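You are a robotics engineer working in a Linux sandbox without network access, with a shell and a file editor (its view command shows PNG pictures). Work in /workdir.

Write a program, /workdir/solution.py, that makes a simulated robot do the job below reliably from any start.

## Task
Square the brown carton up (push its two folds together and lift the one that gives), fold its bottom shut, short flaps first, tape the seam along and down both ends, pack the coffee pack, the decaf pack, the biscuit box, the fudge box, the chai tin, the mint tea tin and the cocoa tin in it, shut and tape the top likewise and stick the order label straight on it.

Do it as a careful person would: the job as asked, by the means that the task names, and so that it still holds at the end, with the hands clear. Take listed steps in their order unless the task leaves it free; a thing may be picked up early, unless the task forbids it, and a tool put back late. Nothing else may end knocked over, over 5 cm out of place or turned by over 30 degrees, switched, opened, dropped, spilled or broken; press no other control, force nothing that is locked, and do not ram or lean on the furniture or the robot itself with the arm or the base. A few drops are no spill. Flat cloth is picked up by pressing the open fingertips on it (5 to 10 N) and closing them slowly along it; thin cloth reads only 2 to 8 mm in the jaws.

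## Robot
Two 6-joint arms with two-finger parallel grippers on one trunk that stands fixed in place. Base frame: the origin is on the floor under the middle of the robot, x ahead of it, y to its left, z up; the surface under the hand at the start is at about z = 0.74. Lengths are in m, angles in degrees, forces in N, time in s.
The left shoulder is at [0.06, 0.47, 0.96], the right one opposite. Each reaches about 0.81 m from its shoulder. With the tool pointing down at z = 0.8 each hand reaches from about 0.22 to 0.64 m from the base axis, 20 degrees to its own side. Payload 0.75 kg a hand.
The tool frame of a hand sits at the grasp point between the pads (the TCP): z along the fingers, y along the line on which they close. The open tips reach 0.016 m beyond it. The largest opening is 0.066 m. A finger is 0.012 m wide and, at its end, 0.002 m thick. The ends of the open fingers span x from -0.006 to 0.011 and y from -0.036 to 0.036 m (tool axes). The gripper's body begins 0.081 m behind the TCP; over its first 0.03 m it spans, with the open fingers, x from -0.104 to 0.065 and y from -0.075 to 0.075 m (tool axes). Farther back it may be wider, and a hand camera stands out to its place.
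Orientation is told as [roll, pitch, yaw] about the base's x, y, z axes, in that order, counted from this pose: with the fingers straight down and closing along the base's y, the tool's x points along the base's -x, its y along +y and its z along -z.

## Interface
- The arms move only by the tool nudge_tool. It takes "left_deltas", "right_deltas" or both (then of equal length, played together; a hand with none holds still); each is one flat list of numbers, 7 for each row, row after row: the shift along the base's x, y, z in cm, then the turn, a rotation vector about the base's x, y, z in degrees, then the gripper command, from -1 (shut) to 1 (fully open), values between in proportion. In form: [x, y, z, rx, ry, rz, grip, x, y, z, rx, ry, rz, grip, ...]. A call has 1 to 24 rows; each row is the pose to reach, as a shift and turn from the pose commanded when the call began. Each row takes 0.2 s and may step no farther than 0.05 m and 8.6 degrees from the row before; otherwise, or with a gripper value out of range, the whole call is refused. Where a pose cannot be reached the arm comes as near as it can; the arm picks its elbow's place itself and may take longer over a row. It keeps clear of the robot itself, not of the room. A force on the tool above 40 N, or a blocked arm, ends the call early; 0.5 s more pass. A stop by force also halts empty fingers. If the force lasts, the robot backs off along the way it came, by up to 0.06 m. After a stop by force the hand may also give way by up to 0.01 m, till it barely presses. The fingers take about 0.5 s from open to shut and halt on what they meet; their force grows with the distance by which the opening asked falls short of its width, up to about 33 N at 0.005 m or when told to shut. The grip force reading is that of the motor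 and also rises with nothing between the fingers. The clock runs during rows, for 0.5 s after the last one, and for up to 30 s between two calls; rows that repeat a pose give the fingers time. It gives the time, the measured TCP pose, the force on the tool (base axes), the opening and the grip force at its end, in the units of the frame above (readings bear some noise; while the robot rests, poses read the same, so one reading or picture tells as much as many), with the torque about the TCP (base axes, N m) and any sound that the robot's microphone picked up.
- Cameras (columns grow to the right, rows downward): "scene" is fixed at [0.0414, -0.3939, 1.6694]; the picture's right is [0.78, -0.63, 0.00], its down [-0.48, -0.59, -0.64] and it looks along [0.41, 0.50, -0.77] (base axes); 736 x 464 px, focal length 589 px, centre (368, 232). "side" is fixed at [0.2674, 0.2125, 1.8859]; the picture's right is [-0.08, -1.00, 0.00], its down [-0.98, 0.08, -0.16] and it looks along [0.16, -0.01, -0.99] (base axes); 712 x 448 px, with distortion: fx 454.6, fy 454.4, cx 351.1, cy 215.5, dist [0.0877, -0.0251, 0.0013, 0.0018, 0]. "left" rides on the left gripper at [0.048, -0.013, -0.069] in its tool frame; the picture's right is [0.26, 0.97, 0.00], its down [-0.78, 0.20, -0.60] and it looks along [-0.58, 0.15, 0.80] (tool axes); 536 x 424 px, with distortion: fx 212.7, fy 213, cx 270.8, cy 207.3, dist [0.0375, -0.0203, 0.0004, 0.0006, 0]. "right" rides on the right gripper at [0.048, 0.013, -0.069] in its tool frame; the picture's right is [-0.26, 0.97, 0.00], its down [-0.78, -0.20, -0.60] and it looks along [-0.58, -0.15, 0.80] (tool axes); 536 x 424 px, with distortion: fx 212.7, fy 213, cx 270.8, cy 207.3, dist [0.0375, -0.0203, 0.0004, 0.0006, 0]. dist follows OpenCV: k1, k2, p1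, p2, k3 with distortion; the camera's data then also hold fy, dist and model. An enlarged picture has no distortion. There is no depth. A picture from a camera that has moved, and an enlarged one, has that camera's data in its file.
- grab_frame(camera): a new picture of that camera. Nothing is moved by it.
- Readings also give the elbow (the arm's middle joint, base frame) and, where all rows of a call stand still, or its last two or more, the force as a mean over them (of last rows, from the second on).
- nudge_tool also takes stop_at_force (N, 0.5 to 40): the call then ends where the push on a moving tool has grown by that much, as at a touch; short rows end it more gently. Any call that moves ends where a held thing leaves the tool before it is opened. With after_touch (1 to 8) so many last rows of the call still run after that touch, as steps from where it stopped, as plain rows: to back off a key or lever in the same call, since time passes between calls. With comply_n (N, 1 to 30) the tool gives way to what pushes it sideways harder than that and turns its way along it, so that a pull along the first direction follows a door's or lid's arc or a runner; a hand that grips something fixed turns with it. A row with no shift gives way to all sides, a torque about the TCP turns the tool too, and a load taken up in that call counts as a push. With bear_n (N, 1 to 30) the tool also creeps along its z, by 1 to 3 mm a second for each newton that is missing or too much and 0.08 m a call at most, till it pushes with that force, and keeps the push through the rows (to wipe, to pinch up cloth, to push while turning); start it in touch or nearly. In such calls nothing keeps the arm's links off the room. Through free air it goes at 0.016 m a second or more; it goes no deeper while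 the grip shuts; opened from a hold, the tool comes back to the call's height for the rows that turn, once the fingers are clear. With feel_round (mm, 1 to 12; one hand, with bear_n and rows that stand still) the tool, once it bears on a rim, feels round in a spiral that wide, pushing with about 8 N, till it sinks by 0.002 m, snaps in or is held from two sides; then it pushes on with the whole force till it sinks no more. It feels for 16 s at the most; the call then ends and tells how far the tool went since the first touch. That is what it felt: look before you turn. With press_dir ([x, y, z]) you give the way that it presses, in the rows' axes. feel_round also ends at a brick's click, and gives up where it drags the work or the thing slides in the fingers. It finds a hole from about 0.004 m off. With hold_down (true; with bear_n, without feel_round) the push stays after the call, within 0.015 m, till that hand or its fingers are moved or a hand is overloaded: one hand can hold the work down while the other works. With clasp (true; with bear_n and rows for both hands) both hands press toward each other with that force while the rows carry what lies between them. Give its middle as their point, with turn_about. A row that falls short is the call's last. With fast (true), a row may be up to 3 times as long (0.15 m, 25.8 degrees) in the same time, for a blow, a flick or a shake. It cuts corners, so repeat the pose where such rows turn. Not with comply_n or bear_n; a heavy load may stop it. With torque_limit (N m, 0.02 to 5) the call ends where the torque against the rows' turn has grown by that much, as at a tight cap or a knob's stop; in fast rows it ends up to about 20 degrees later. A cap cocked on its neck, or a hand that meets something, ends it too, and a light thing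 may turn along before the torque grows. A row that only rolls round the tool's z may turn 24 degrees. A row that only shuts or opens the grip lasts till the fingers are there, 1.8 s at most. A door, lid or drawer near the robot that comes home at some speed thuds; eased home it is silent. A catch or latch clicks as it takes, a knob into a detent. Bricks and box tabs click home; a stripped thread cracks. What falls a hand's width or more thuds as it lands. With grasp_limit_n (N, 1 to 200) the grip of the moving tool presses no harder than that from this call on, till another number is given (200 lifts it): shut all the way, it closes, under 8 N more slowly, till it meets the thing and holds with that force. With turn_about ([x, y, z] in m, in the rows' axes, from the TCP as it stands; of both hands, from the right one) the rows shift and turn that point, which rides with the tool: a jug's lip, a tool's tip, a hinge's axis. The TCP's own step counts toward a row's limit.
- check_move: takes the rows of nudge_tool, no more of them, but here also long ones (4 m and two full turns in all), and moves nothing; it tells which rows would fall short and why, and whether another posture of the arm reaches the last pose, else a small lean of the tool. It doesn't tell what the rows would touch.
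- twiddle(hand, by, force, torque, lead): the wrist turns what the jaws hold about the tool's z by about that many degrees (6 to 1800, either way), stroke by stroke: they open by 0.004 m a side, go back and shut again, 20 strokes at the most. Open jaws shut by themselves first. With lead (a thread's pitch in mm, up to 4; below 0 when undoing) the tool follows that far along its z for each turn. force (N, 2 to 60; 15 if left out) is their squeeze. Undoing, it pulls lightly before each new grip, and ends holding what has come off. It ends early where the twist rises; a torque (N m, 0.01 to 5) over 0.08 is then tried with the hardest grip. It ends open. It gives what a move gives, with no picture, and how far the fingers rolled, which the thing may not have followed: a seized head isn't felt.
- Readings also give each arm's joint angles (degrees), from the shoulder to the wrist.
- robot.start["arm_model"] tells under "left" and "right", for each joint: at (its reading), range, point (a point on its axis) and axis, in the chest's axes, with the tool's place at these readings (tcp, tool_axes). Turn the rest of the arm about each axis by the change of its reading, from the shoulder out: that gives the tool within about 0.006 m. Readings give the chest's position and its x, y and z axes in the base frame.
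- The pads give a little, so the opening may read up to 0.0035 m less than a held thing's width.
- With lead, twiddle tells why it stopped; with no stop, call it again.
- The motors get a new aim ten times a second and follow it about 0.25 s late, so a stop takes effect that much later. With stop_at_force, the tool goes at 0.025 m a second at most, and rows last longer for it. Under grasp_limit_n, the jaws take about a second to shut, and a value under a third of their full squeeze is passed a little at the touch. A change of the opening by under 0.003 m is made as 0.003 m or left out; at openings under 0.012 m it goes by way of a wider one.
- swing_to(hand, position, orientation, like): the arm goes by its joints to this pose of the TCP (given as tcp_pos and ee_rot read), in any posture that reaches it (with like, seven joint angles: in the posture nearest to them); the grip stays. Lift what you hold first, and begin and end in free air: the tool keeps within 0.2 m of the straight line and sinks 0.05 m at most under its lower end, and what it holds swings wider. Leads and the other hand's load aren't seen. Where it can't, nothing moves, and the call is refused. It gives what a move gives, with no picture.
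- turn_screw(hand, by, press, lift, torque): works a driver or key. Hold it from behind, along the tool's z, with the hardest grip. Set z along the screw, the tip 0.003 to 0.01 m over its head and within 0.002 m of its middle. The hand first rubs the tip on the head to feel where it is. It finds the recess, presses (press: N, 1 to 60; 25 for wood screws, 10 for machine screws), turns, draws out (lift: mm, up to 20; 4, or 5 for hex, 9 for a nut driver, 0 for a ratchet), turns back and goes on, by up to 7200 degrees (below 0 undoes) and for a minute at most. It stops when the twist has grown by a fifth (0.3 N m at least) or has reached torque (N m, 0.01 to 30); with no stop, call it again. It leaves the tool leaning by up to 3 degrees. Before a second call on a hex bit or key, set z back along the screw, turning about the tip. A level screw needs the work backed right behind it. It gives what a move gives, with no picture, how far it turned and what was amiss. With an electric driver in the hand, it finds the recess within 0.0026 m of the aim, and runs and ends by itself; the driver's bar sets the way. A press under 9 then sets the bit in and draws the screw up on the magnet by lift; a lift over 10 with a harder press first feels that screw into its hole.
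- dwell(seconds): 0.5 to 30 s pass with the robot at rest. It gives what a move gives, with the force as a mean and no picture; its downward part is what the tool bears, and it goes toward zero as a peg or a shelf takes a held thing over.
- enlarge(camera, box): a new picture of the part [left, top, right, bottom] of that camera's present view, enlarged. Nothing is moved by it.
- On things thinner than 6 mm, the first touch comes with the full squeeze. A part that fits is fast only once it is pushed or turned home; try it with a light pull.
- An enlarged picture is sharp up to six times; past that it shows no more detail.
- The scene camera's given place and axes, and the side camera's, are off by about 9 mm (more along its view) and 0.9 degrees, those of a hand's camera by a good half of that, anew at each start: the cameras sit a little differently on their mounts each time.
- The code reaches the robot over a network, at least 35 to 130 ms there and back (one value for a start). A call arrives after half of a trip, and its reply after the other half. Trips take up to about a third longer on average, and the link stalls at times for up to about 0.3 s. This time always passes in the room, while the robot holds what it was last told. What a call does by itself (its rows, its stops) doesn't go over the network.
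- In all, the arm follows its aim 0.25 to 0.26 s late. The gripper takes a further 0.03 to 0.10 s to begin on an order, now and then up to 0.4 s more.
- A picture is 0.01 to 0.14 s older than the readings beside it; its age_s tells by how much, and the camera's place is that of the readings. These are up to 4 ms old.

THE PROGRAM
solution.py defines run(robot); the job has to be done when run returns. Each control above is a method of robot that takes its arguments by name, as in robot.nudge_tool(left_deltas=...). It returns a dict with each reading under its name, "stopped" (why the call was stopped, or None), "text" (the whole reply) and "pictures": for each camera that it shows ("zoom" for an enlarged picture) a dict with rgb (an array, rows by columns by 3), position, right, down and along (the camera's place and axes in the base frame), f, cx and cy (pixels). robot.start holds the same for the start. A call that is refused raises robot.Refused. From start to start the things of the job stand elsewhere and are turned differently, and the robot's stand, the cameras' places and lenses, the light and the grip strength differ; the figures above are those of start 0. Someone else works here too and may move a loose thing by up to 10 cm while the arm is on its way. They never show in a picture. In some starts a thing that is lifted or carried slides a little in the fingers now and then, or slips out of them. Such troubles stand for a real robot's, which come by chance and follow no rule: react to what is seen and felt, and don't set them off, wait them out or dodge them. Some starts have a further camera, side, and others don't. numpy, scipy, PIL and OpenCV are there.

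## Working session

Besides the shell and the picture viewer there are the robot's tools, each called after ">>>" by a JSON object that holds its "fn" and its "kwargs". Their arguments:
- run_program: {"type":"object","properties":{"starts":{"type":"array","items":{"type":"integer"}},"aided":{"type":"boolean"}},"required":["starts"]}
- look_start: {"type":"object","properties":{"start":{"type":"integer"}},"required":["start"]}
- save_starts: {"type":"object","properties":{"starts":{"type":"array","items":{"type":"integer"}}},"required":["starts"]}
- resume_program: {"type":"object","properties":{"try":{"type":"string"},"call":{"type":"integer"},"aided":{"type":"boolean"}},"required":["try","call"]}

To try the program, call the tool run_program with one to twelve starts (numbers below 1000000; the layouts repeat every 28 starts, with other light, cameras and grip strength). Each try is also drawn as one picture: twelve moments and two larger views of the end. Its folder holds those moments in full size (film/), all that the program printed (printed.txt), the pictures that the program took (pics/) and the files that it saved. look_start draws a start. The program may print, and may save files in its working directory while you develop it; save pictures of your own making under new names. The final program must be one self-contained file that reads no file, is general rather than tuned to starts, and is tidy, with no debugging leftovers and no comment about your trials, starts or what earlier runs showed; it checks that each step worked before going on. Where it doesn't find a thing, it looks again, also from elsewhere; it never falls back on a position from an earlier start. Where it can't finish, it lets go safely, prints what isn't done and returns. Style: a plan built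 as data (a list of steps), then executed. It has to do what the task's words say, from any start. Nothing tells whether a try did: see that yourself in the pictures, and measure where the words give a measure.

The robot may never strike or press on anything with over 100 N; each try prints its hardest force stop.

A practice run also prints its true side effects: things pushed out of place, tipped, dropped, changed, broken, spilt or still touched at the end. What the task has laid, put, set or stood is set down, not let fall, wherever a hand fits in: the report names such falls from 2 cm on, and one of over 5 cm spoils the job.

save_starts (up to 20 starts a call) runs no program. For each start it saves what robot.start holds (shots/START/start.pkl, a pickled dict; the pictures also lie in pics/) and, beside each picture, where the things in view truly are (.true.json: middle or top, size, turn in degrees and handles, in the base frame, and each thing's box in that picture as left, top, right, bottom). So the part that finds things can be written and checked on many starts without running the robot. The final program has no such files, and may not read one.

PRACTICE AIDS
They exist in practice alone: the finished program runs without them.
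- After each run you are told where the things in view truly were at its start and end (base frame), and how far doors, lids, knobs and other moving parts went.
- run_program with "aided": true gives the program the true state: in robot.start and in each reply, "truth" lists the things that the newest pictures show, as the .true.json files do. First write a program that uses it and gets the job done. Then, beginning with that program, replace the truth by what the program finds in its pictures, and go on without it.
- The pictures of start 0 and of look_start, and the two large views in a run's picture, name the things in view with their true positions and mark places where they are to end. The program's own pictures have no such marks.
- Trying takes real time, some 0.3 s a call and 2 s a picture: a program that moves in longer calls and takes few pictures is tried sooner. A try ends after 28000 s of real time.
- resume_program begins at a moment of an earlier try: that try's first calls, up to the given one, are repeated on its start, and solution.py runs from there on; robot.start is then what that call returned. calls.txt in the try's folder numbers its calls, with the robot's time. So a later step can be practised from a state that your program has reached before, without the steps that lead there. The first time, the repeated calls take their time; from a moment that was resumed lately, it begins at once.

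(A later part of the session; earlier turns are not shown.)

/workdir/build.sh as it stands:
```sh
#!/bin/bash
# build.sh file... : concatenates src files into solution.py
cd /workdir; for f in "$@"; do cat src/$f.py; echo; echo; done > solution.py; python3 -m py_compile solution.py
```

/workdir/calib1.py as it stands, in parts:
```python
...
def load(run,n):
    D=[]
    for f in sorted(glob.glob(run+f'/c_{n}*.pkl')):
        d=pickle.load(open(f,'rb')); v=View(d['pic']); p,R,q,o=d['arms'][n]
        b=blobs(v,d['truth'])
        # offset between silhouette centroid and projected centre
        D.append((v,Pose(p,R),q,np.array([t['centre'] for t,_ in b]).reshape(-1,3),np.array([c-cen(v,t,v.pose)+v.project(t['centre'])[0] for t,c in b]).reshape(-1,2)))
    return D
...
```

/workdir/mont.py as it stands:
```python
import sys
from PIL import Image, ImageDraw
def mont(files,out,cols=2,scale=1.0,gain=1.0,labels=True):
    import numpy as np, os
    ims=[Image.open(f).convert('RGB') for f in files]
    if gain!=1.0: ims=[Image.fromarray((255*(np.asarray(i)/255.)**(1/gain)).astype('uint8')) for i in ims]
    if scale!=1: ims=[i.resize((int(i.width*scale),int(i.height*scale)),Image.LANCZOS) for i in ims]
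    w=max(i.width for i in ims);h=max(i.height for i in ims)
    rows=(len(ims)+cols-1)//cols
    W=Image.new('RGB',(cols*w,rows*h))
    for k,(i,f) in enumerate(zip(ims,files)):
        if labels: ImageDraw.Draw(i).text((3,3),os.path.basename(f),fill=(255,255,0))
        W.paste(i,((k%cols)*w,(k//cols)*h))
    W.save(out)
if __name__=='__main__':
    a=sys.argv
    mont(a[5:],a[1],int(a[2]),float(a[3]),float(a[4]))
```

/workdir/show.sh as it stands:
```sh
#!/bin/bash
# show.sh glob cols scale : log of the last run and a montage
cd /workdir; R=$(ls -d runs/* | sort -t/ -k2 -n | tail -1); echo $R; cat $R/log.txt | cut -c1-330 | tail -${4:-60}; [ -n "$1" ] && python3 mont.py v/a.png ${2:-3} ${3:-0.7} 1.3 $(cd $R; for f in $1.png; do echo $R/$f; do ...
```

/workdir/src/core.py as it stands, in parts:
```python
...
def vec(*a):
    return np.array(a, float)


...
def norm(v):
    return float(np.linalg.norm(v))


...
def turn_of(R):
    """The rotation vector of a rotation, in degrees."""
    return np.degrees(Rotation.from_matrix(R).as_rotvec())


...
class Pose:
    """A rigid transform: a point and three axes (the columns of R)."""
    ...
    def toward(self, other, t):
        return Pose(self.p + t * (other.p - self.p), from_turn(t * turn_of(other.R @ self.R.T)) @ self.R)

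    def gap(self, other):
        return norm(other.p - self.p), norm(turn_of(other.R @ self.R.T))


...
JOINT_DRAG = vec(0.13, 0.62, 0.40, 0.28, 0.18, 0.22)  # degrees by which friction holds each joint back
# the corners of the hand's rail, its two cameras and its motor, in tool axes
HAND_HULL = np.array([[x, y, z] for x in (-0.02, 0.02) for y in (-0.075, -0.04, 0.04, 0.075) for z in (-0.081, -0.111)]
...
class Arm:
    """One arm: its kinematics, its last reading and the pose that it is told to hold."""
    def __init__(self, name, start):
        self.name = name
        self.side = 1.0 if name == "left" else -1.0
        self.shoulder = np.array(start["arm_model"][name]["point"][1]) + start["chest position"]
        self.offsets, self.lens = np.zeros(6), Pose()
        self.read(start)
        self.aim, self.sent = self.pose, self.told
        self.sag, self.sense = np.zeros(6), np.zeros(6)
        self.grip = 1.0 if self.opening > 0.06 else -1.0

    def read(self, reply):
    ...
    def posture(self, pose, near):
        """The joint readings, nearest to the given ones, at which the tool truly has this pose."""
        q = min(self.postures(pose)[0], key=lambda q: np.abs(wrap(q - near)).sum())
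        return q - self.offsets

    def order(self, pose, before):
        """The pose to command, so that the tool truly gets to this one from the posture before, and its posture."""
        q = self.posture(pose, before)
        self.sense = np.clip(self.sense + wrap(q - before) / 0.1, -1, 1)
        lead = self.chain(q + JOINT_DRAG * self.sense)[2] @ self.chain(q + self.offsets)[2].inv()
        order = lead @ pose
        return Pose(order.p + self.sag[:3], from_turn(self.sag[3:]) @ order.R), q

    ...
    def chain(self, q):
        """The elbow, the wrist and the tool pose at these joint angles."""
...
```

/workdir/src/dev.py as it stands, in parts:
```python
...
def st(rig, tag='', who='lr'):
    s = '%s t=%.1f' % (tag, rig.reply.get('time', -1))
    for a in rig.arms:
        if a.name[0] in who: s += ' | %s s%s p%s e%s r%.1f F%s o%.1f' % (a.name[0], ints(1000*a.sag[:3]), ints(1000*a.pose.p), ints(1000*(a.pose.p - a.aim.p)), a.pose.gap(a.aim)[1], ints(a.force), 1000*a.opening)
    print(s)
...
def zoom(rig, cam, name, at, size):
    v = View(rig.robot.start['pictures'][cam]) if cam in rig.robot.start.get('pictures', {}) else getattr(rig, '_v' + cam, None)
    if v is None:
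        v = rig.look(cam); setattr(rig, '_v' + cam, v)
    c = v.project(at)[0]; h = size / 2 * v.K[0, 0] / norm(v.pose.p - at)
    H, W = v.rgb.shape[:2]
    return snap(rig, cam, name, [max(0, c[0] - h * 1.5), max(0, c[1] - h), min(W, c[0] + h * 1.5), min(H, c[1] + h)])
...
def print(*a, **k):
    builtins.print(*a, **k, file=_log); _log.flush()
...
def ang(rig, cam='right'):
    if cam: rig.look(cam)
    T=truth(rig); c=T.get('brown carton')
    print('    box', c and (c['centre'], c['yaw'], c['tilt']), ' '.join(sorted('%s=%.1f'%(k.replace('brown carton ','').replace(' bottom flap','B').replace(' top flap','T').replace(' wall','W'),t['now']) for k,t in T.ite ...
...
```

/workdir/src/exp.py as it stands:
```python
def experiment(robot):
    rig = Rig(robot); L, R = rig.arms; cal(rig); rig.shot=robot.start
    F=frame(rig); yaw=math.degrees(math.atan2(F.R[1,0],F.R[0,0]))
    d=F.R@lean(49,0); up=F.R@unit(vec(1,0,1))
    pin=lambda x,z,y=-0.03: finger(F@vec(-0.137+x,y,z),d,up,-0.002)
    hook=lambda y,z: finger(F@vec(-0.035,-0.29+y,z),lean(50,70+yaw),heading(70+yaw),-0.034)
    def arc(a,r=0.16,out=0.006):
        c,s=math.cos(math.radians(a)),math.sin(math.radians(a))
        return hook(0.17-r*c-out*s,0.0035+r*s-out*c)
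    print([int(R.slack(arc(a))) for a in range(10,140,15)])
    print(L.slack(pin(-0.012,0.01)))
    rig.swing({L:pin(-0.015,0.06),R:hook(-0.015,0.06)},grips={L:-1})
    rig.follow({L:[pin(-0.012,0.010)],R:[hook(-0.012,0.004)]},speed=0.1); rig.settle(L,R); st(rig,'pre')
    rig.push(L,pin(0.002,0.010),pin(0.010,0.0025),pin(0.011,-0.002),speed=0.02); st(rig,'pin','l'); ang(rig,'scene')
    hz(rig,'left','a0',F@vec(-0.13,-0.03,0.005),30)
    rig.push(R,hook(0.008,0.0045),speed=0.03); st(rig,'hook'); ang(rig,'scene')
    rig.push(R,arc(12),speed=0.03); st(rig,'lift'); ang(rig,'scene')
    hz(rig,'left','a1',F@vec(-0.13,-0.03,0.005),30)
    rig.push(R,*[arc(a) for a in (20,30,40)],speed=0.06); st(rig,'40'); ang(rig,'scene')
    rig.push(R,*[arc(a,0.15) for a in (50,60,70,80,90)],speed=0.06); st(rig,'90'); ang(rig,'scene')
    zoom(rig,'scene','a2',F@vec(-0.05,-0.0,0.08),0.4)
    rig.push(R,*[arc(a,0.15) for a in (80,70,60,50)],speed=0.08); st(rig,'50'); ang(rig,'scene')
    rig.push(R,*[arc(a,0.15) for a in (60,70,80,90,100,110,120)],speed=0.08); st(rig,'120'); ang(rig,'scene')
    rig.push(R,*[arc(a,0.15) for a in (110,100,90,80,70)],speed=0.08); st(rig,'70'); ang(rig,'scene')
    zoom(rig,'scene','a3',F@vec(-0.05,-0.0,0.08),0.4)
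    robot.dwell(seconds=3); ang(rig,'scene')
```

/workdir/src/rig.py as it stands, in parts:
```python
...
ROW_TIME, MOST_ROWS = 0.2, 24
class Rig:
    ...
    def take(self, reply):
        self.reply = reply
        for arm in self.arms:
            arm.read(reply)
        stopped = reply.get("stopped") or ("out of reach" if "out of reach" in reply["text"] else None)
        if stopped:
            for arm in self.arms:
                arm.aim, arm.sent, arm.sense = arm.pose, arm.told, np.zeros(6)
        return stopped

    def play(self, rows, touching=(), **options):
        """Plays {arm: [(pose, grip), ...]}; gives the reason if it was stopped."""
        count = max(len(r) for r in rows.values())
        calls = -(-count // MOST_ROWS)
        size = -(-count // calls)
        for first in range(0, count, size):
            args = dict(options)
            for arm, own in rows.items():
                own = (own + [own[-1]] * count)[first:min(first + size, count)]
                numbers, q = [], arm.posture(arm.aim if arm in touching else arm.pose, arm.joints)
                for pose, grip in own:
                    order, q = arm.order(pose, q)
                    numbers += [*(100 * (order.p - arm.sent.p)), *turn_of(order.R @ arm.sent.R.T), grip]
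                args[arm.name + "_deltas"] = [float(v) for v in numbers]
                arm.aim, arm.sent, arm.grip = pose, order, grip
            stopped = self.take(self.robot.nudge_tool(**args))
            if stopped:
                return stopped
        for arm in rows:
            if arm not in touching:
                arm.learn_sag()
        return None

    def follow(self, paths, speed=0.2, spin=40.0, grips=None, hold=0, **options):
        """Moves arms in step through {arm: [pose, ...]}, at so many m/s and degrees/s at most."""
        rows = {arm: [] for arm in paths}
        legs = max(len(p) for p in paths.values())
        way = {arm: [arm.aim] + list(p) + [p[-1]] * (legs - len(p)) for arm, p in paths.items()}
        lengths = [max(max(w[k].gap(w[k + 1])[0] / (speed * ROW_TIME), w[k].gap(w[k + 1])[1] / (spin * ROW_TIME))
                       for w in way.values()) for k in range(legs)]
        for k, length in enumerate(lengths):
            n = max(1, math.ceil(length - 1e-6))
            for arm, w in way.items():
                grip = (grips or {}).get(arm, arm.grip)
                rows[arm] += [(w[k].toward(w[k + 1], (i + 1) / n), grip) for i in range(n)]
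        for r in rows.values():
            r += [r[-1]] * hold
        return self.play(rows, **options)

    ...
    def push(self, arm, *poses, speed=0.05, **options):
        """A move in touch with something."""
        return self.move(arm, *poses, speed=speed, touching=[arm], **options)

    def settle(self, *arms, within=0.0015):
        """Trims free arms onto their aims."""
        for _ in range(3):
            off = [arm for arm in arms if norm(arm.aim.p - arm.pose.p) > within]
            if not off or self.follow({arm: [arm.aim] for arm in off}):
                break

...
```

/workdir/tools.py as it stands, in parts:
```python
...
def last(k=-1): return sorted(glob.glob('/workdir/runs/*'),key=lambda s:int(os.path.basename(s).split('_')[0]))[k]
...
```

>>> {"fn": "run_program", "kwargs": {"starts": [6], "aided": true}}

```text
start 6: the program ran to its end; ended at 35 s after 28 calls; force stops 0; side effects: tp carton front bottom is still touched; picture: runs/028_start6/film.png
truly, at the start (base frame, m): brown carton middle [0.5, -0.035, 0.742], turned -90.0 degrees; coffee pack middle [0.401, 0.21, 0.757], turned 21.0 degrees; brown carton inside top [0.455, -0.035, 0.828], turned -90.0 degrees; decaf pack middle [0.561, 0.382, 0.757], turned -132.0 degrees; biscuit box middle [0.56, 0.18, 0.755], turned -88.0 degrees; fudge box middle [0.663, 0.158, 0.754], turned 84.0 degrees; chai tin middle [0.681, 0.352, 0.758], turned -111.0 degrees; mint tea tin middle [0.443, 0.369, 0.758], turned 122.0 degrees; cocoa tin middle [0.357, 0.319, 0.758], turned 59.0 degrees; order label middle [0.745, -0.42, 0.815], turned -90.0 degrees; brown carton front bottom flap middle [0.406, -0.035, 0.742], turned to 0.0 degrees (shut 90.0, open 0.0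); brown carton left bottom flap middle [0.41, 0.0, 0.749], turned to 0.0 degrees (shut 90.0, open 0.0); brown carton back bottom flap middle [0.406, -0.205, 0.752], turned to 0.0 degrees (shut 90.0, open 0.0); brown carton left wall middle [0.5, 0.0, 0.749], turned to 2.0 degrees (shut 90.0, open 0.0); brown carton back wall middle [0.5, -0.205, 0.752], turned to 178.0 degrees (shut 90.0, open 0.0); brown carton left top flap middle [0.59, 0.0, 0.749], turned to 0.0 degrees (shut 90.0, open 0.0)
truly, at the end (base frame, m): brown carton middle [0.509, 0.007, 0.742], turned -90.0 degrees; coffee pack middle [0.401, 0.21, 0.757], turned 21.0 degrees; brown carton inside top [0.465, 0.007, 0.829], turned -90.0 degrees; decaf pack middle [0.561, 0.382, 0.757], turned -132.0 degrees; biscuit box middle [0.56, 0.181, 0.755], turned -88.0 degrees; fudge box middle [0.664, 0.163, 0.754], turned 81.0 degrees; chai tin middle [0.681, 0.352, 0.758], turned -111.0 degrees; mint tea tin middle [0.443, 0.369, 0.758], turned 122.0 degrees; cocoa tin middle [0.357, 0.319, 0.758], turned 59.0 degrees; order label middle [0.745, -0.42, 0.815], turned -90.0 degrees; brown carton front bottom flap middle [0.415, 0.007, 0.742], turned to -0.0 degrees (shut 90.0, open 0.0); brown carton back bottom flap middle [0.415, -0.156, 0.792], turned to 0.0 degrees (shut 90.0, open 0.0); brown carton left bottom flap middle [0.419, 0.046, 0.769], turned to 0.1 degrees (shut 90.0, open 0.0); brown carton right bottom flap middle [0.419, -0.195, 0.765], turned to -0.0 degrees (shut 90.0, open 0.0); brown carton back wall middle [0.509, -0.156, 0.792], turned to 164.1 degrees (shut 90.0, open 0.0); brown carton right wall middle [0.509, -0.195, 0.765], turned to 15.9 degrees (shut 90.0, open 0.0)
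truly, parts that move: brown carton front bottom flap turns from 90 (shut) to 0 (open) degrees: 0 at the start, 0 to 0 on the way, -0 at the end; brown carton left bottom flap turns from 90 (shut) to 0 (open) degrees: 0 at the start, 0 to 0.2 on the way, 0.1 at the end; brown carton back bottom flap turns from 90 (shut) to 0 (open) degrees: 0 at the start, 0 to 0 on the way, 0 at the end; brown carton left wall turns from 90 (shut) to 0 (open) degrees: 2 at the start, 2 to 15.9 on the way, 15.9 at the end; brown carton back wall turns from 90 (shut) to 0 (open) degrees: 178 at the start, 108.8 to 178 on the way, 164.1 at the end; brown carton left top flap turns from 90 (shut) to 0 (open) degrees: 0 at the start, 0 to 0 on the way, 0 at the end; brown carton back top flap turns from 90 (shut) to 0 (open) degrees: 0 at the start, 0 to 0 on the way, 0 at the end; brown carton right bottom flap turns from 90 (shut) to 0 (open) degrees: -0 at the start, -0 to -0 on the way, -0 at the end
```

```bash
cd /workdir && ./show.sh 'a?' 2 0.8
```

```text
runs/028_start6
[37, 36, 36, 34, 32, 29, 25, 22, 19]
4.626626172474076
pre t=8.6 | l s(2,-5,8) p(340,-67,761) e(0,1,-1) r0.3 F(-2,10,3) o0.0 | r s(4,-1,-2) p(470,-328,780) e(0,0,0) r0.2 F(-6,1,4) o65.9
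pin t=11.0 | l s(2,-5,8) p(362,-70,754) e(-2,-2,4) r0.5 F(-4,8,6) o0.0
    box ([0.511, -0.036, 0.742], -92.0, 0) backB=0.0 backW=178.0 frontB=-0.0 leftB=0.2 leftW=2.0
hook t=13.0 | l s(2,-5,8) p(363,-70,754) e(0,-2,4) r0.5 F(-4,8,5) o0.0 | r s(4,-1,-2) p(474,-316,780) e(3,-7,-1) r0.6 F(-2,-2,1) o65.9
    box ([0.513, -0.033, 0.742], -92.0, 0) backB=0.0 backW=177.4 frontB=-0.0 leftB=0.2 leftW=2.6
lift t=14.8 | l s(2,-5,8) p(364,-69,754) e(1,-2,4) r0.5 F(-3,7,5) o0.0 | r s(4,-1,-2) p(471,-310,803) e(0,-5,-4) r0.6 F(6,-1,-7) o65.9
    box ([0.512, -0.031, 0.742], -92.0, 0) backB=0.0 backW=169.4 frontB=-0.0 leftB=0.1 rightB=-0.0 rightT=-0.0
40 t=17.6 | l s(2,-5,8) p(365,-69,754) e(2,-2,4) r0.6 F(-2,6,6) o0.0 | r s(4,-1,-2) p(472,-279,874) e(2,-5,-4) r0.4 F(0,-2,-6) o65.9
    box ([0.512, -0.029, 0.742], -92.0, 0) backB=0.0 backW=144.0 frontB=-0.0 leftB=0.1 rightB=-0.0 rightT=-0.0
90 t=21.4 | l s(2,-5,8) p(366,-69,754) e(3,-2,4) r0.6 F(-2,5,5) o0.0 | r s(4,-1,-2) p(475,-160,925) e(5,-8,-4) r0.9 F(-5,-5,1) o65.9
    box ([0.509, 0.007, 0.742], -90.0, 0) backB=0.0 backW=108.8 frontB=-0.0 rightB=-0.0 rightT=-0.0 rightW=71.2
50 t=24.1 | l s(2,-5,8) p(366,-69,754) e(3,-2,4) r0.6 F(-2,5,5) o0.0 | r s(4,-1,-2) p(472,-249,891) e(1,-1,0) r0.3 F(0,1,2) o65.9
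    box ([0.509, 0.007, 0.742], -90.0, 0) backB=0.0 backW=164.1 frontB=-0.0 leftB=0.1 rightB=-0.0 rightW=15.9
120 t=27.7 | l s(2,-5,8) p(366,-69,754) e(3,-2,4) r0.6 F(-1,5,5) o0.0 | r s(4,-1,-2) p(471,-79,907) e(1,-2,-6) r0.9 F(-5,-4,2) o65.9
    box ([0.509, 0.007, 0.742], -90.0, 0) backB=0.0 backW=164.1 frontB=-0.0 leftB=0.1 leftW=15.9 rightB=-0.0
70 t=30.5 | l s(2,-5,8) p(366,-69,754) e(3,-2,4) r0.6 F(-2,3,5) o0.0 | r s(4,-1,-2) p(473,-205,916) e(2,-2,-3) r0.4 F(7,4,-3) o65.9
    box ([0.509, 0.007, 0.742], -90.0, 0) backB=0.0 backW=164.1 frontB=-0.0 leftB=0.1 rightB=-0.0 rightW=15.9
    box ([0.509, 0.007, 0.742], -90.0, 0) backB=0.0 backW=164.1 frontB=-0.0 leftB=0.1 rightB=-0.0 rightW=15.9
```

View /workdir/v/a.png

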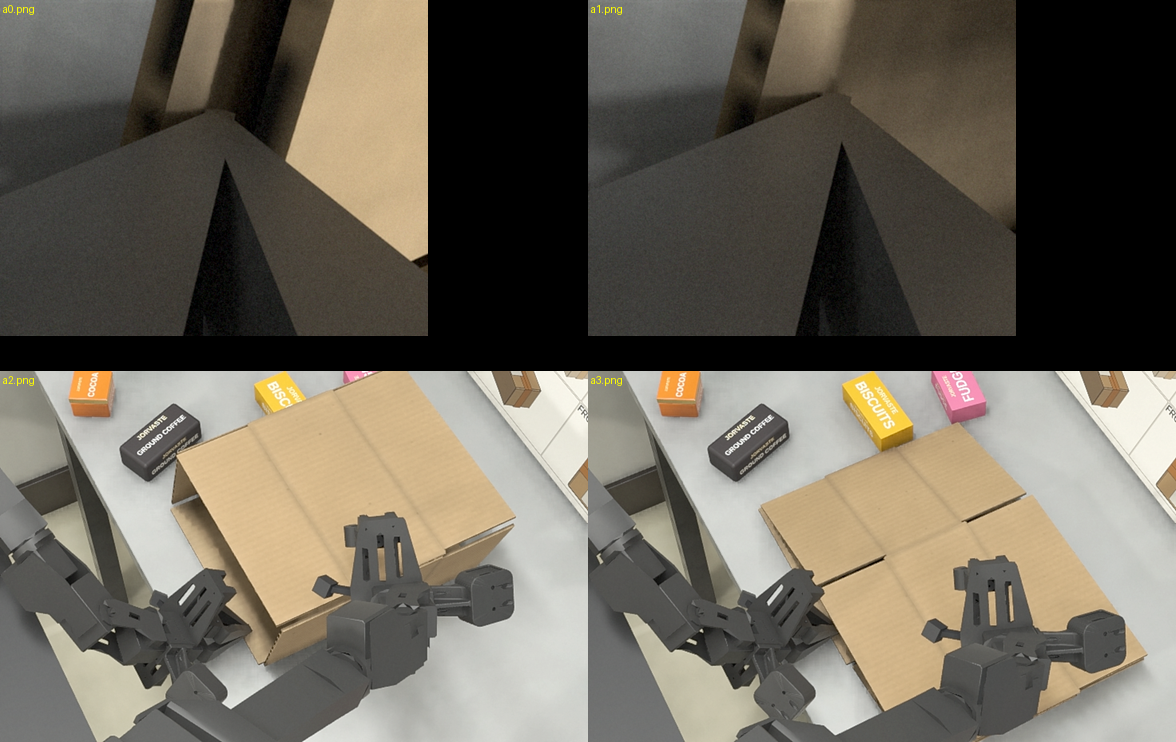

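```bash
cd /workdir && cat >> src/dev.py <<'E'
_read = Arm.read; READS=[]
def _read2(self, reply):
    _read(self, reply)
    if hasattr(self,'sent'):
        READS.append((self.name,self.joints,self.told.p,self.told.R,self.sent.p,self.sent.R,self.force,self.torque,reply.get('stopped'))); pickle.dump(READS,open('reads.pkl','wb'))
Arm.read=_read2
E
python3 - <<'E'
s=open('/workdir/src/exp.py').read()
i=s.index("    rig.push(L,pin(0.002")
s=s[:i]+'''    rig.push(L,pin(0.002,0.010),pin(0.010,0.0025),pin(0.011,-0.002),pin(0.011,-0.011,-0.026),speed=0.02); st(rig,'pin','l'); ang(rig,'scene')
    rig.push(R,hook(0.008,0.0045),arc(12),speed=0.03); st(rig,'lift'); ang(rig,'scene')
    rig.push(R,*[arc(a) for a in (20,30,40)],*[arc(a,0.15) for a in (50,60,70,80,90)],speed=0.08); st(rig,'90'); ang(rig,'scene')
    rig.push(R,*[arc(a,0.14) for a in (100,110,120)],speed=0.06); st(rig,'120'); ang(rig,'scene')
    zoom(rig,'scene','a2',F@vec(-0.05,-0.0,0.08),0.4)
    for a in (100,80,60):
        rig.push(R,arc(a+10,0.14),arc(a,0.14),speed=0.06); st(rig,str(a)); ang(rig,'scene')
    rig.push(R,*[arc(a,0.14) for a in (70,80,90,100,110,120,130,140)],speed=0.08); st(rig,'140'); ang(rig,'scene')
    for a in (120,100,80,60):
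        rig.push(R,arc(a+10,0.14),arc(a,0.14),speed=0.06); st(rig,str(a)); ang(rig,'scene')
    zoom(rig,'scene','a3',F@vec(-0.05,-0.0,0.08),0.4)
    robot.dwell(seconds=3); ang(rig,'scene')
'''
open('/workdir/src/exp.py','w').write(s)
E
./build.sh core see calib rig dev exp
```

```text
(no output)
```

>>> {"fn": "run_program", "kwargs": {"starts": [6], "aided": true}}

```text
start 6: the program ran to its end; ended at 45 s after 34 calls; force stops 0; side effects: none; picture: runs/029_start6/film.png
truly, at the start (base frame, m): brown carton middle [0.5, -0.035, 0.742], turned -90.0 degrees; coffee pack middle [0.401, 0.21, 0.757], turned 21.0 degrees; brown carton inside top [0.455, -0.035, 0.828], turned -90.0 degrees; decaf pack middle [0.561, 0.382, 0.757], turned -132.0 degrees; biscuit box middle [0.56, 0.18, 0.755], turned -88.0 degrees; fudge box middle [0.663, 0.158, 0.754], turned 84.0 degrees; chai tin middle [0.681, 0.352, 0.758], turned -111.0 degrees; mint tea tin middle [0.443, 0.369, 0.758], turned 122.0 degrees; cocoa tin middle [0.357, 0.319, 0.758], turned 59.0 degrees; order label middle [0.745, -0.42, 0.815], turned -90.0 degrees; brown carton front bottom flap middle [0.406, -0.035, 0.742], turned to 0.0 degrees (shut 90.0, open 0.0); brown carton left bottom flap middle [0.41, 0.0, 0.749], turned to 0.0 degrees (shut 90.0, open 0.0); brown carton back bottom flap middle [0.406, -0.205, 0.752], turned to 0.0 degrees (shut 90.0, open 0.0); brown carton left wall middle [0.5, 0.0, 0.749], turned to 2.0 degrees (shut 90.0, open 0.0); brown carton back wall middle [0.5, -0.205, 0.752], turned to 178.0 degrees (shut 90.0, open 0.0); brown carton left top flap middle [0.59, 0.0, 0.749], turned to 0.0 degrees (shut 90.0, open 0.0)
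truly, at the end (base frame, m): brown carton middle [0.514, -0.016, 0.742], turned -90.0 degrees; coffee pack middle [0.401, 0.21, 0.757], turned 21.0 degrees; brown carton inside top [0.47, -0.016, 0.828], turned -90.0 degrees; decaf pack middle [0.561, 0.382, 0.757], turned -132.0 degrees; biscuit box middle [0.56, 0.18, 0.755], turned -88.0 degrees; fudge box middle [0.663, 0.158, 0.754], turned 84.0 degrees; chai tin middle [0.681, 0.352, 0.758], turned -111.0 degrees; mint tea tin middle [0.443, 0.369, 0.758], turned 122.0 degrees; cocoa tin middle [0.357, 0.319, 0.758], turned 59.0 degrees; order label middle [0.745, -0.42, 0.815], turned -90.0 degrees; brown carton front bottom flap middle [0.421, -0.017, 0.742], turned to 0.0 degrees (shut 90.0, open 0.0); brown carton left bottom flap middle [0.424, 0.018, 0.749], turned to 0.1 degrees (shut 90.0, open 0.0); brown carton back bottom flap middle [0.422, -0.187, 0.752], turned to -0.3 degrees (shut 90.0, open 0.0); brown carton back wall middle [0.516, -0.186, 0.752], turned to 178.0 degrees (shut 90.0, open 0.0); brown carton right wall middle [0.516, -0.221, 0.745], turned to 2.0 degrees (shut 90.0, open 0.0); brown carton left wall middle [0.514, 0.019, 0.749], turned to 2.0 degrees (shut 90.0, open 0.0)
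truly, parts that move: brown carton front bottom flap turns from 90 (shut) to 0 (open) degrees: 0 at the start, -1.7 to 0 on the way, 0 at the end; brown carton left bottom flap turns from 90 (shut) to 0 (open) degrees: 0 at the start, 0 to 2.1 on the way, 0.1 at the end; brown carton back bottom flap turns from 90 (shut) to 0 (open) degrees: 0 at the start, -0.3 to 0 on the way, -0.3 at the end; brown carton left wall turns from 90 (shut) to 0 (open) degrees: 2 at the start, 2 to 2 on the way, 2 at the end; brown carton back wall turns from 90 (shut) to 0 (open) degrees: 178 at the start, 178 to 178 on the way, 178 at the end; brown carton left top flap turns from 90 (shut) to 0 (open) degrees: 0 at the start, 0 to 0 on the way, 0 at the end; brown carton back top flap turns from 90 (shut) to 0 (open) degrees: -0.3 at the start, -0.3 to -0.3 on the way, -0.3 at the end; brown carton front top flap turns from 90 (shut) to 0 (open) degrees: 0.8 at the start, 0.8 to 0.8 on the way, 0.8 at the end
```

```bash
cd /workdir && ./show.sh 'a?' 2 0.8
```

```text
runs/029_start6
[37, 36, 36, 34, 32, 29, 25, 22, 19]
4.626626172474076
pre t=10.4 | l s(1,-5,7) p(340,-67,762) e(0,1,0) r0.1 F(-1,9,3) o0.0 | r s(5,0,-1) p(469,-329,780) e(-2,0,0) r0.2 F(5,0,-6) o65.9
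pin t=13.4 | l s(1,-5,7) p(359,-75,761) e(-4,-12,20) r2.2 F(-4,-2,17) o0.0
    box ([0.51, -0.041, 0.742], -89.0, 0) backB=0.0 backW=178.0 frontB=-0.0 leftB=0.5 leftW=2.0
lift t=16.1 | l s(1,-5,7) p(360,-76,761) e(-3,-12,20) r2.5 F(-5,1,19) o0.0 | r s(5,0,-1) p(475,-320,802) e(4,-16,-5) r1.5 F(6,-5,-9) o65.9
    box ([0.507, -0.037, 0.78], -88.0, 15) backB=-0.0 backW=178.0 frontB=-1.7 leftB=2.1 leftW=2.0
90 t=20.0 | l s(1,-5,7) p(358,-71,750) e(-5,-8,9) r1.5 F(-2,-1,10) o0.0 | r s(5,0,-1) p(471,-153,928) e(0,-1,-2) r0.7 F(-5,-3,1) o65.9
    box ([0.514, -0.016, 0.742], -90.0, 0) backB=-0.3 backT=-0.3 backW=178.0 frontB=0.0 leftB=0.1 leftW=2.0
120 t=22.6 | l s(1,-5,7) p(358,-71,750) e(-5,-8,9) r1.5 F(-2,-2,11) o0.0 | r s(5,0,-1) p(473,-84,901) e(2,-2,-3) r0.4 F(-4,-3,2) o65.9
    box ([0.514, -0.016, 0.742], -90.0, 0) backB=-0.3 backW=178.0 frontB=0.0 frontT=0.8 leftB=0.1 leftW=2.0
100 t=25.0 | l s(1,-5,7) p(358,-71,750) e(-5,-8,9) r1.6 F(-2,-1,11) o0.0 | r s(5,0,-1) p(474,-130,914) e(3,-1,-5) r0.4 F(7,3,-3) o65.9
    box ([0.514, -0.016, 0.742], -90.0, 0) backB=-0.3 backW=178.0 frontB=0.0 leftB=0.1 leftW=2.0 rightW=2.0
80 t=27.0 | l s(1,-5,7) p(358,-71,750) e(-5,-8,9) r1.6 F(-2,0,11) o0.0 | r s(5,0,-1) p(473,-178,914) e(3,-1,-3) r0.3 F(6,3,-4) o65.9
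    box ([0.514, -0.016, 0.742], -90.0, 0) backB=-0.3 backW=178.0 frontB=0.0 leftB=0.1 leftW=2.0 rightW=2.0
60 t=29.0 | l s(1,-5,7) p(358,-71,750) e(-5,-8,9) r1.6 F(-2,0,11) o0.0 | r s(5,0,-1) p(472,-223,897) e(1,-1,-1) r0.3 F(2,0,2) o65.9
    box ([0.514, -0.016, 0.742], -90.0, 0) backB=-0.3 backW=178.0 frontB=0.0 leftB=0.1 leftW=2.0 rightW=2.0
140 t=33.0 | l s(1,-5,7) p(358,-71,750) e(-5,-8,9) r1.6 F(-2,-1,9) o0.0 | r s(5,0,-1) p(471,-44,871) e(0,-1,-4) r0.5 F(-4,-5,3) o65.9
    box ([0.514, -0.016, 0.742], -90.0, 0) backB=-0.3 backW=178.0 frontB=0.0 frontT=0.8 leftB=0.1 leftW=2.0
120 t=35.0 | l s(1,-5,7) p(358,-71,750) e(-5,-8,9) r1.6 F(-3,0,10) o0.0 | r s(5,0,-1) p(473,-84,897) e(3,-2,-7) r0.9 F(6,5,-5) o65.9
    box ([0.514, -0.016, 0.742], -90.0, 0) backB=-0.3 backW=178.0 frontB=0.0 leftB=0.1 leftW=2.0 rightW=2.0
100 t=37.0 | l s(1,-5,7) p(358,-71,750) e(-5,-8,9) r1.6 F(-2,0,10) o0.0 | r s(5,0,-1) p(473,-130,914) e(2,-1,-5) r0.4 F(7,4,-2) o65.9
    box ([0.514, -0.016, 0.742], -90.0, 0) backB=-0.3 backW=178.0 frontB=0.0 leftB=0.1 leftW=2.0 rightW=2.0
80 t=39.0 | l s(1,-5,7) p(358,-71,750) e(-5,-8,9) r1.6 F(-3,0,11) o0.0 | r s(5,0,-1) p(473,-178,914) e(2,-1,-3) r0.3 F(6,3,-3) o65.9
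    box ([0.514, -0.016, 0.742], -90.0, 0) backB=-0.3 backW=178.0 frontB=0.0 leftB=0.1 leftW=2.0 rightW=2.0
60 t=41.0 | l s(1,-5,7) p(358,-71,750) e(-5,-8,9) r1.6 F(-2,0,10) o0.0 | r s(5,0,-1) p(472,-222,898) e(1,0,0) r0.3 F(1,0,3) o65.9
    box ([0.514, -0.016, 0.742], -90.0, 0) backB=-0.3 backW=178.0 frontB=0.0 leftB=0.1 leftW=2.0 rightW=2.0
    box ([0.514, -0.016, 0.742], -90.0, 0) backB=-0.3 backW=178.0 frontB=0.0 leftB=0.1 leftW=2.0 rightW=2.0
```

View /workdir/v/a.png

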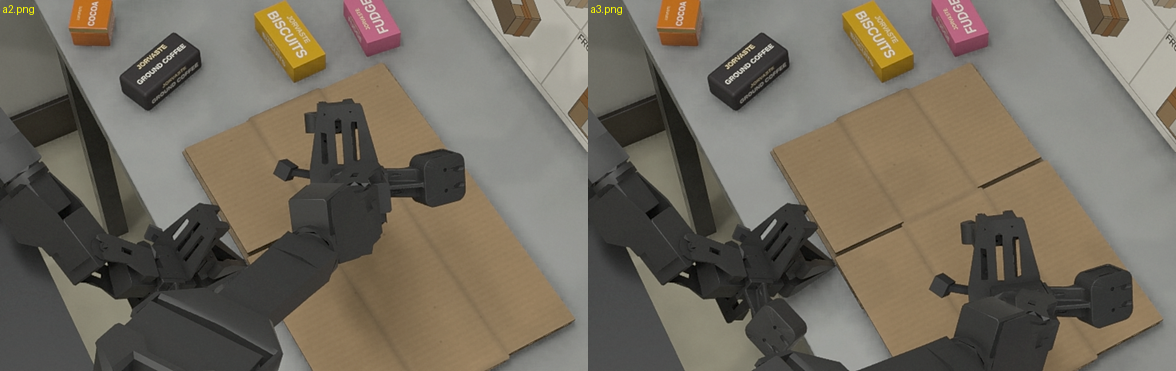

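```bash
cd /workdir && cat > t16.py <<'E'
from tools import *
s=pickle.load(open('shots/6/start.pkl','rb'))
def jac(a,q):
    P=a.chain(q)[2]; J=[]
    for k in range(6):
        d=np.zeros(6); d[k]=0.01; Q=a.chain(q+d)[2]; J.append(np.r_[Q.p-P.p,np.radians(turn_of(Q.R@P.R.T))]/math.radians(0.01))
    return np.array(J).T
if __name__=='__main__':
  D=pickle.load(open(last()+'/reads.pkl','rb'))
  for name in('left','right'):
    a=Arm(name,s); rows=[]
    for n,q,tp,tR,sp,sR,F,T,stop in D:
        if n!=name: continue
        qs=a.posture(Pose(sp,sR),q); qt=a.posture(Pose(tp,tR),q)
        tau=jac(a,q).T@np.r_[F,T]; rows.append((qt-qs,tau))
    e=np.array([r[0] for r in rows]); t=np.array([r[1] for r in rows])
    for k in range(6):
        c=np.polyfit(e[:,k],t[:,k],1); print(name,k,np.round(c,3),'res %.3f'%np.std(t[:,k]-np.polyval(c,e[:,k])),'range',np.round([e[:,k].min(),e[:,k].max()],2))
    for r in rows[:12]: print(np.round(r[0],2),np.round(r[1],2))
E
python3 t16.py
```

```text
left 0 [ 3.277 -0.503] res 0.248 range [-0.44  0.71]
left 1 [5.583 3.729] res 1.468 range [-2.4  0. ]
left 2 [ 2.49  -5.278] res 1.975 range [0.   2.54]
left 3 [ 1.389 -0.933] res 0.246 range [-0.62  1.07]
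left 4 [-0.353  0.416] res 0.620 range [-1.54  0.  ]
left 5 [0.067 0.009] res 0.045 range [-1.2  0. ]
[0. 0. 0. 0. 0. 0.] [-0.51 -0.13 -0.11 -0.32  0.01  0.  ]
[-0.14 -0.71  1.25  1.07 -0.18 -0.51] [-0.94 -0.22  1.39  0.15  1.38  0.06]
[-0.11 -0.74  1.64  1.   -0.76 -0.73] [-0.93 -0.35  1.28  0.29  1.47  0.05]
[-0.16 -0.95  2.    0.89 -0.85 -0.77] [-1.34 -0.87  1.3   0.15  1.91  0.03]
[-0.44 -1.23  2.54  0.61 -1.54 -0.05] [-1.67 -0.12  1.75  0.25  1.77  0.04]
[-0.4  -1.1   2.33  0.66 -1.46 -0.1 ] [-1.8   0.16  1.9   0.25  1.77 -0.02]
[-0.4  -1.1   2.33  0.66 -1.46 -0.1 ] [-1.74  0.02  1.61  0.19  1.58  0.01]
[ 0.71 -2.38  0.73 -0.32 -0.49 -1.2 ] [  2.29 -10.5   -5.4   -1.87   0.48  -0.05]
[ 0.67 -2.4   0.78 -0.62 -0.62 -1.03] [  2.29 -10.78  -5.06  -1.9    0.81  -0.12]
[ 0.58 -1.73  1.28 -0.13 -1.05 -0.51] [ 1.11 -6.32 -3.27 -1.15  0.28 -0.02]
[ 0.58 -1.73  1.28 -0.13 -1.05 -0.51] [ 1.53 -6.65 -3.63 -1.25  0.06 -0.07]
[ 0.57 -1.78  1.4  -0.18 -1.16 -0.51] [ 1.49 -6.49 -3.29 -1.14  0.28 -0.03]
right 0 [ 1.107 -0.3  ] res 0.628 range [-2.19  0.22]
right 1 [1.246 0.696] res 0.567 range [-1.31  0.86]
right 2 [ 1.814 -1.915] res 0.670 range [0.   1.64]
right 3 [-0.043  0.103] res 0.233 range [-0.14  1.77]
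right 4 [ 0.45  -0.477] res 0.899 range [-0.8   0.44]
right 5 [ 0.03  -0.007] res 0.050 range [-1.2   0.74]
[0. 0. 0. 0. 0. 0.] [ 0.34  0.2  -0.01  0.12 -0.11 -0.04]
[-0.07  0.59  0.15 -0.14  0.08  0.74] [-0.5   0.26 -2.33  0.32 -1.77 -0.  ]
[-0.11  0.04  0.56  0.31  0.43  0.37] [-1.01  0.66 -1.35  0.29 -0.92 -0.03]
[-0.18 -1.31  1.64  0.84  0.44 -0.16] [ 0.35 -0.34  0.92 -0.35  0.62 -0.06]
[-0.06 -1.06  1.42  0.72  0.39 -0.27] [ 1.04 -0.33  1.63 -0.4   0.83  0.05]
[-0.08  0.19  0.85  0.88  0.27 -0.07] [-0.91  1.58 -0.67  0.17 -1.16  0.04]
[-0.11  0.16  0.86  1.3   0.13 -0.49] [-0.68  1.42 -0.96  0.37 -1.16  0.08]
[-0.11  0.09  0.9   1.2   0.18 -0.47] [-0.58  1.1  -1.11  0.37 -1.03  0.04]
[-2.19  0.59  0.67  0.53 -0.23 -1.12] [-2.95  2.7  -0.47 -0.15 -2.36 -0.11]
[ 0.07 -1.13  1.52  0.96 -0.23 -0.43] [ 0.58 -0.26  1.55 -0.23  0.93  0.04]
[-0.1  -0.92  1.34  0.75 -0.09 -0.53] [ 0.66 -0.62  1.04 -0.21  0.8  -0.08]
[ 0.08  0.69  0.36  0.84 -0.55 -0.25] [-1.02  1.23 -1.24  0.19 -1.11  0.03]
```

```bash
cd /workdir && cat > t17.py <<'E'
from t16 import *
D=pickle.load(open(last()+'/reads.pkl','rb')); a=Arm('left',s)
for n,q,tp,tR,sp,sR,F,T,stop in [d for d in D if d[0]=='left'][4:11]:
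    qs=a.posture(Pose(sp,sR),q); qt=a.posture(Pose(tp,tR),q)
    print(np.round(qt-qs,2),F,T,np.round(jac(a,q).T@np.r_[F,np.cross(tR[:,2]*0.016,F)],2))
print(q); print(np.round(jac(a,q)[:3],2))
E
python3 t17.py; tail -3 runs/029_start6/calls.txt
```

```text
[-0.44 -1.23  2.54  0.61 -1.54 -0.05] [-1.7  9.8  3.4] [-0.13  0.01 -0.08] [-1.86  0.1   1.97  0.28  2.06  0.  ]
[-0.4  -1.1   2.33  0.66 -1.46 -0.1 ] [-1.4  9.8  3. ] [-0.08  0.03 -0.12] [-2.03  0.32  2.07  0.29  2.07  0.  ]
[-0.4  -1.1   2.33  0.66 -1.46 -0.1 ] [-1.   8.7  2.8] [-0.09  0.03 -0.09] [-1.93  0.19  1.77  0.21  1.85  0.  ]
[ 0.71 -2.38  0.73 -0.32 -0.49 -1.2 ] [-3.8 -1.6 17.4] [ 0.3  -0.18  0.29] [  2.6  -10.83  -5.72  -1.94   0.04   0.  ]
[ 0.67 -2.4   0.78 -0.62 -0.62 -1.03] [-4.9  1.2 18.7] [ 0.21 -0.2   0.08] [  2.36 -10.99  -5.27  -1.86   0.61   0.  ]
[ 0.58 -1.73  1.28 -0.13 -1.05 -0.51] [-1.7 -1.1 10.4] [ 0.16 -0.09  0.15] [ 1.27 -6.5  -3.46 -1.2   0.04  0.  ]
[ 0.58 -1.73  1.28 -0.13 -1.05 -0.51] [-1.8 -2.3 10.6] [ 0.2  -0.11  0.13] [ 1.69 -6.88 -3.86 -1.28 -0.2   0.  ]
[ 75.   64.8  56.2 -57.8  55.1  14.6]
[[-0.55 -0.06 -0.07 -0.1   0.05  0.  ]
 [-0.29  0.21  0.28  0.05  0.19  0.  ]
 [ 0.   -0.61 -0.31 -0.12  0.03  0.  ]]
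32 41.3 s enlarge
33 45.1 s dwell
34 45.2 s grab_frame
```

```bash
cd /workdir && python3 - <<'E'
s=open('src/core.py').read()
s=s.replace("# the corners of the hand's rail","JOINT_STIFFNESS = vec(4.0, 7.0, 4.7, 2.0, 2.0, 1.0)  # N m for each degree\n# the corners of the hand's rail")
s=s.replace("        self.sag, self.sense = np.zeros(6), np.zeros(6)\n","        self.sag, self.sense, self.load = np.zeros(6), np.zeros(6), np.zeros(3)\n")
s=s.replace('''    def order(self, pose, before):
        """The pose to command, so that the tool truly gets to this one from the posture before, and its posture."""''','''    def give(self, q, force):
        """By how much the joints give way when the tool pushes with a force."""
        if not force.any():
            return np.zeros(6)
        at = self.chain(q)[2].p
        return vec(*[(self.chain(q + step)[2].p - at) @ force for step in np.degrees(1e-4) * np.eye(6)]) / 1e-4 / JOINT_STIFFNESS

    def order(self, pose, force, before):
        """The pose to command, so that the tool truly gets to this one and pushes there with a force, and its posture."""''')
s=s.replace("self.chain(q + JOINT_DRAG * self.sense)[2]","self.chain(q + JOINT_DRAG * self.sense + self.give(q, force))[2]")
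open('src/core.py','w').write(s)
s=open('src/rig.py').read()
s=s.replace("arm.aim, arm.sent, arm.sense = arm.pose, arm.told, np.zeros(6)","arm.aim, arm.sent, arm.sense, arm.load = arm.pose, arm.told, np.zeros(6), np.zeros(3)")
s=s.replace("{arm: [(pose, grip), ...]}","{arm: [(pose, grip, force), ...]}")
s=s.replace("""                for pose, grip in own:
                    order, q = arm.order(pose, q)""","""                for pose, grip, force in own:
                    order, q = arm.order(pose, force, q)""")
s=s.replace("arm.aim, arm.sent, arm.grip = pose, order, grip","arm.aim, arm.sent, arm.grip, arm.load = pose, order, grip, force")
i=s.index("    def follow("); j=s.index("    def settle(")
s=s[:i]+'''    def follow(self, paths, speed=0.2, spin=40.0, grips=None, loads=None, hold=0, **options):
        """Moves arms in step through {arm: [pose, ...]}, at so many m/s and degrees/s at most.

        An arm in `loads` comes to push with that force on its first leg and goes on so; the others let up on it.
        """
        rows = {arm: [] for arm in paths}
        legs = max(len(p) for p in paths.values())
        way = {arm: [arm.aim] + list(p) + [p[-1]] * (legs - len(p)) for arm, p in paths.items()}
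        load = {arm: np.array((loads or {}).get(arm, np.zeros(3)), float) for arm in paths}
        lengths = [max(max(w[k].gap(w[k + 1])[0] / (speed * ROW_TIME), w[k].gap(w[k + 1])[1] / (spin * ROW_TIME))
                       for w in way.values()) for k in range(legs)]
        lengths[0] = max(lengths[0], *[norm(load[arm] - arm.load) / 3 for arm in paths])
        for k, length in enumerate(lengths):
            n = max(1, math.ceil(length - 1e-6))
            for arm, w in way.items():
                grip = (grips or {}).get(arm, arm.grip)
                for t in np.arange(1, n + 1) / n:
                    rows[arm].append((w[k].toward(w[k + 1], t), grip, load[arm] + (k == 0) * (1 - t) * (arm.load - load[arm])))
        for r in rows.values():
            r += [r[-1]] * hold
        return self.play(rows, **options)

    def move(self, arm, *poses, grip=None, load=None, **options):
        return self.follow({arm: poses}, grips={} if grip is None else {arm: grip}, loads={} if load is None else {arm: load}, **options)

    def push(self, arm, *poses, speed=0.05, **options):
        """A move in touch with something."""
        return self.move(arm, *poses, speed=speed, touching=[arm], **options)

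'''+s[j:]
open('src/rig.py','w').write(s)
s=open('src/exp.py').read()
s=s.replace("pin(-0.012,0.010)","pin(-0.012,0.0075)")
s=s.replace("rig.push(L,pin(0.002,0.010),pin(0.010,0.0025),pin(0.011,-0.002),pin(0.011,-0.011,-0.026),speed=0.02); st(rig,'pin','l')","rig.push(L,pin(0.005,0.0075),speed=0.03); st(rig,'in','l'); rig.push(L,pin(0.010,0.003),speed=0.02); rig.push(L,L.aim,load=-8*Z); st(rig,'pin','l')")
open('src/exp.py','w').write(s)
E
./build.sh core see calib rig dev exp
```

```text
(no output)
```

>>> {"fn": "run_program", "kwargs": {"starts": [6], "aided": true}}

```text
start 6: the program ran to its end; ended at 45 s after 35 calls; force stops 0; side effects: tp carton back is still touched; tp carton front bottom is still touched; picture: runs/030_start6/film.png
truly, at the start (base frame, m): brown carton middle [0.5, -0.035, 0.742], turned -90.0 degrees; coffee pack middle [0.401, 0.21, 0.757], turned 21.0 degrees; brown carton inside top [0.455, -0.035, 0.828], turned -90.0 degrees; decaf pack middle [0.561, 0.382, 0.757], turned -132.0 degrees; biscuit box middle [0.56, 0.18, 0.755], turned -88.0 degrees; fudge box middle [0.663, 0.158, 0.754], turned 84.0 degrees; chai tin middle [0.681, 0.352, 0.758], turned -111.0 degrees; mint tea tin middle [0.443, 0.369, 0.758], turned 122.0 degrees; cocoa tin middle [0.357, 0.319, 0.758], turned 59.0 degrees; order label middle [0.745, -0.42, 0.815], turned -90.0 degrees; brown carton front bottom flap middle [0.406, -0.035, 0.742], turned to 0.0 degrees (shut 90.0, open 0.0); brown carton left bottom flap middle [0.41, 0.0, 0.749], turned to 0.0 degrees (shut 90.0, open 0.0); brown carton back bottom flap middle [0.406, -0.205, 0.752], turned to 0.0 degrees (shut 90.0, open 0.0); brown carton left wall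 middle [0.5, 0.0, 0.749], turned to 2.0 degrees (shut 90.0, open 0.0); brown carton back wall middle [0.5, -0.205, 0.752], turned to 178.0 degrees (shut 90.0, open 0.0); brown carton left top flap middle [0.59, 0.0, 0.749], turned to 0.0 degrees (shut 90.0, open 0.0)
truly, at the end (base frame, m): brown carton middle [0.517, -0.03, 0.742], turned -92.0 degrees; coffee pack middle [0.401, 0.21, 0.757], turned 21.0 degrees; brown carton inside top [0.473, -0.028, 0.829], turned -92.0 degrees; decaf pack middle [0.561, 0.382, 0.757], turned -132.0 degrees; biscuit box middle [0.56, 0.18, 0.755], turned -88.0 degrees; fudge box middle [0.663, 0.158, 0.754], turned 84.0 degrees; chai tin middle [0.681, 0.352, 0.758], turned -111.0 degrees; mint tea tin middle [0.443, 0.369, 0.758], turned 122.0 degrees; cocoa tin middle [0.357, 0.319, 0.758], turned 59.0 degrees; order label middle [0.745, -0.42, 0.815], turned -90.0 degrees; brown carton front bottom flap middle [0.423, -0.026, 0.742], turned to -0.0 degrees (shut 90.0, open 0.0); brown carton right wall middle [0.512, -0.176, 0.824], turned to 72.9 degrees (shut 90.0, open 0.0); brown carton right bottom flap middle [0.422, -0.173, 0.824], turned to 0.0 degrees (shut 90.0, open 0.0); brown carton back wall middle [0.515, -0.079, 0.908], turned to 107.1 degrees (shut 90.0, open 0.0); brown carton right top flap middle [0.602, -0.179, 0.824], turned to -0.0 degrees (shut 90.0, open 0.0); brown carton back bottom flap middle [0.422, -0.076, 0.908], turned to 0.0 degrees (shut 90.0, open 0.0)
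truly, parts that move: brown carton front bottom flap turns from 90 (shut) to 0 (open) degrees: 0 at the start, 0 to 0 on the way, -0 at the end; brown carton left bottom flap turns from 90 (shut) to 0 (open) degrees: 0 at the start, 0 to 0.1 on the way, 0.1 at the end; brown carton back bottom flap turns from 90 (shut) to 0 (open) degrees: 0 at the start, 0 to 0 on the way, 0 at the end; brown carton left wall turns from 90 (shut) to 0 (open) degrees: 2 at the start, 2 to 11 on the way, 11 at the end; brown carton back wall turns from 90 (shut) to 0 (open) degrees: 178 at the start, 45 to 178 on the way, 107.1 at the end; brown carton left top flap turns from 90 (shut) to 0 (open) degrees: 0 at the start, 0 to 0 on the way, 0 at the end; brown carton back top flap turns from 90 (shut) to 0 (open) degrees: 0 at the start, 0 to 0 on the way, 0 at the end; brown carton right bottom flap turns from 90 (shut) to 0 (open) degrees: -0 at the start, -0 to -0 on the way, 0 at the end
```

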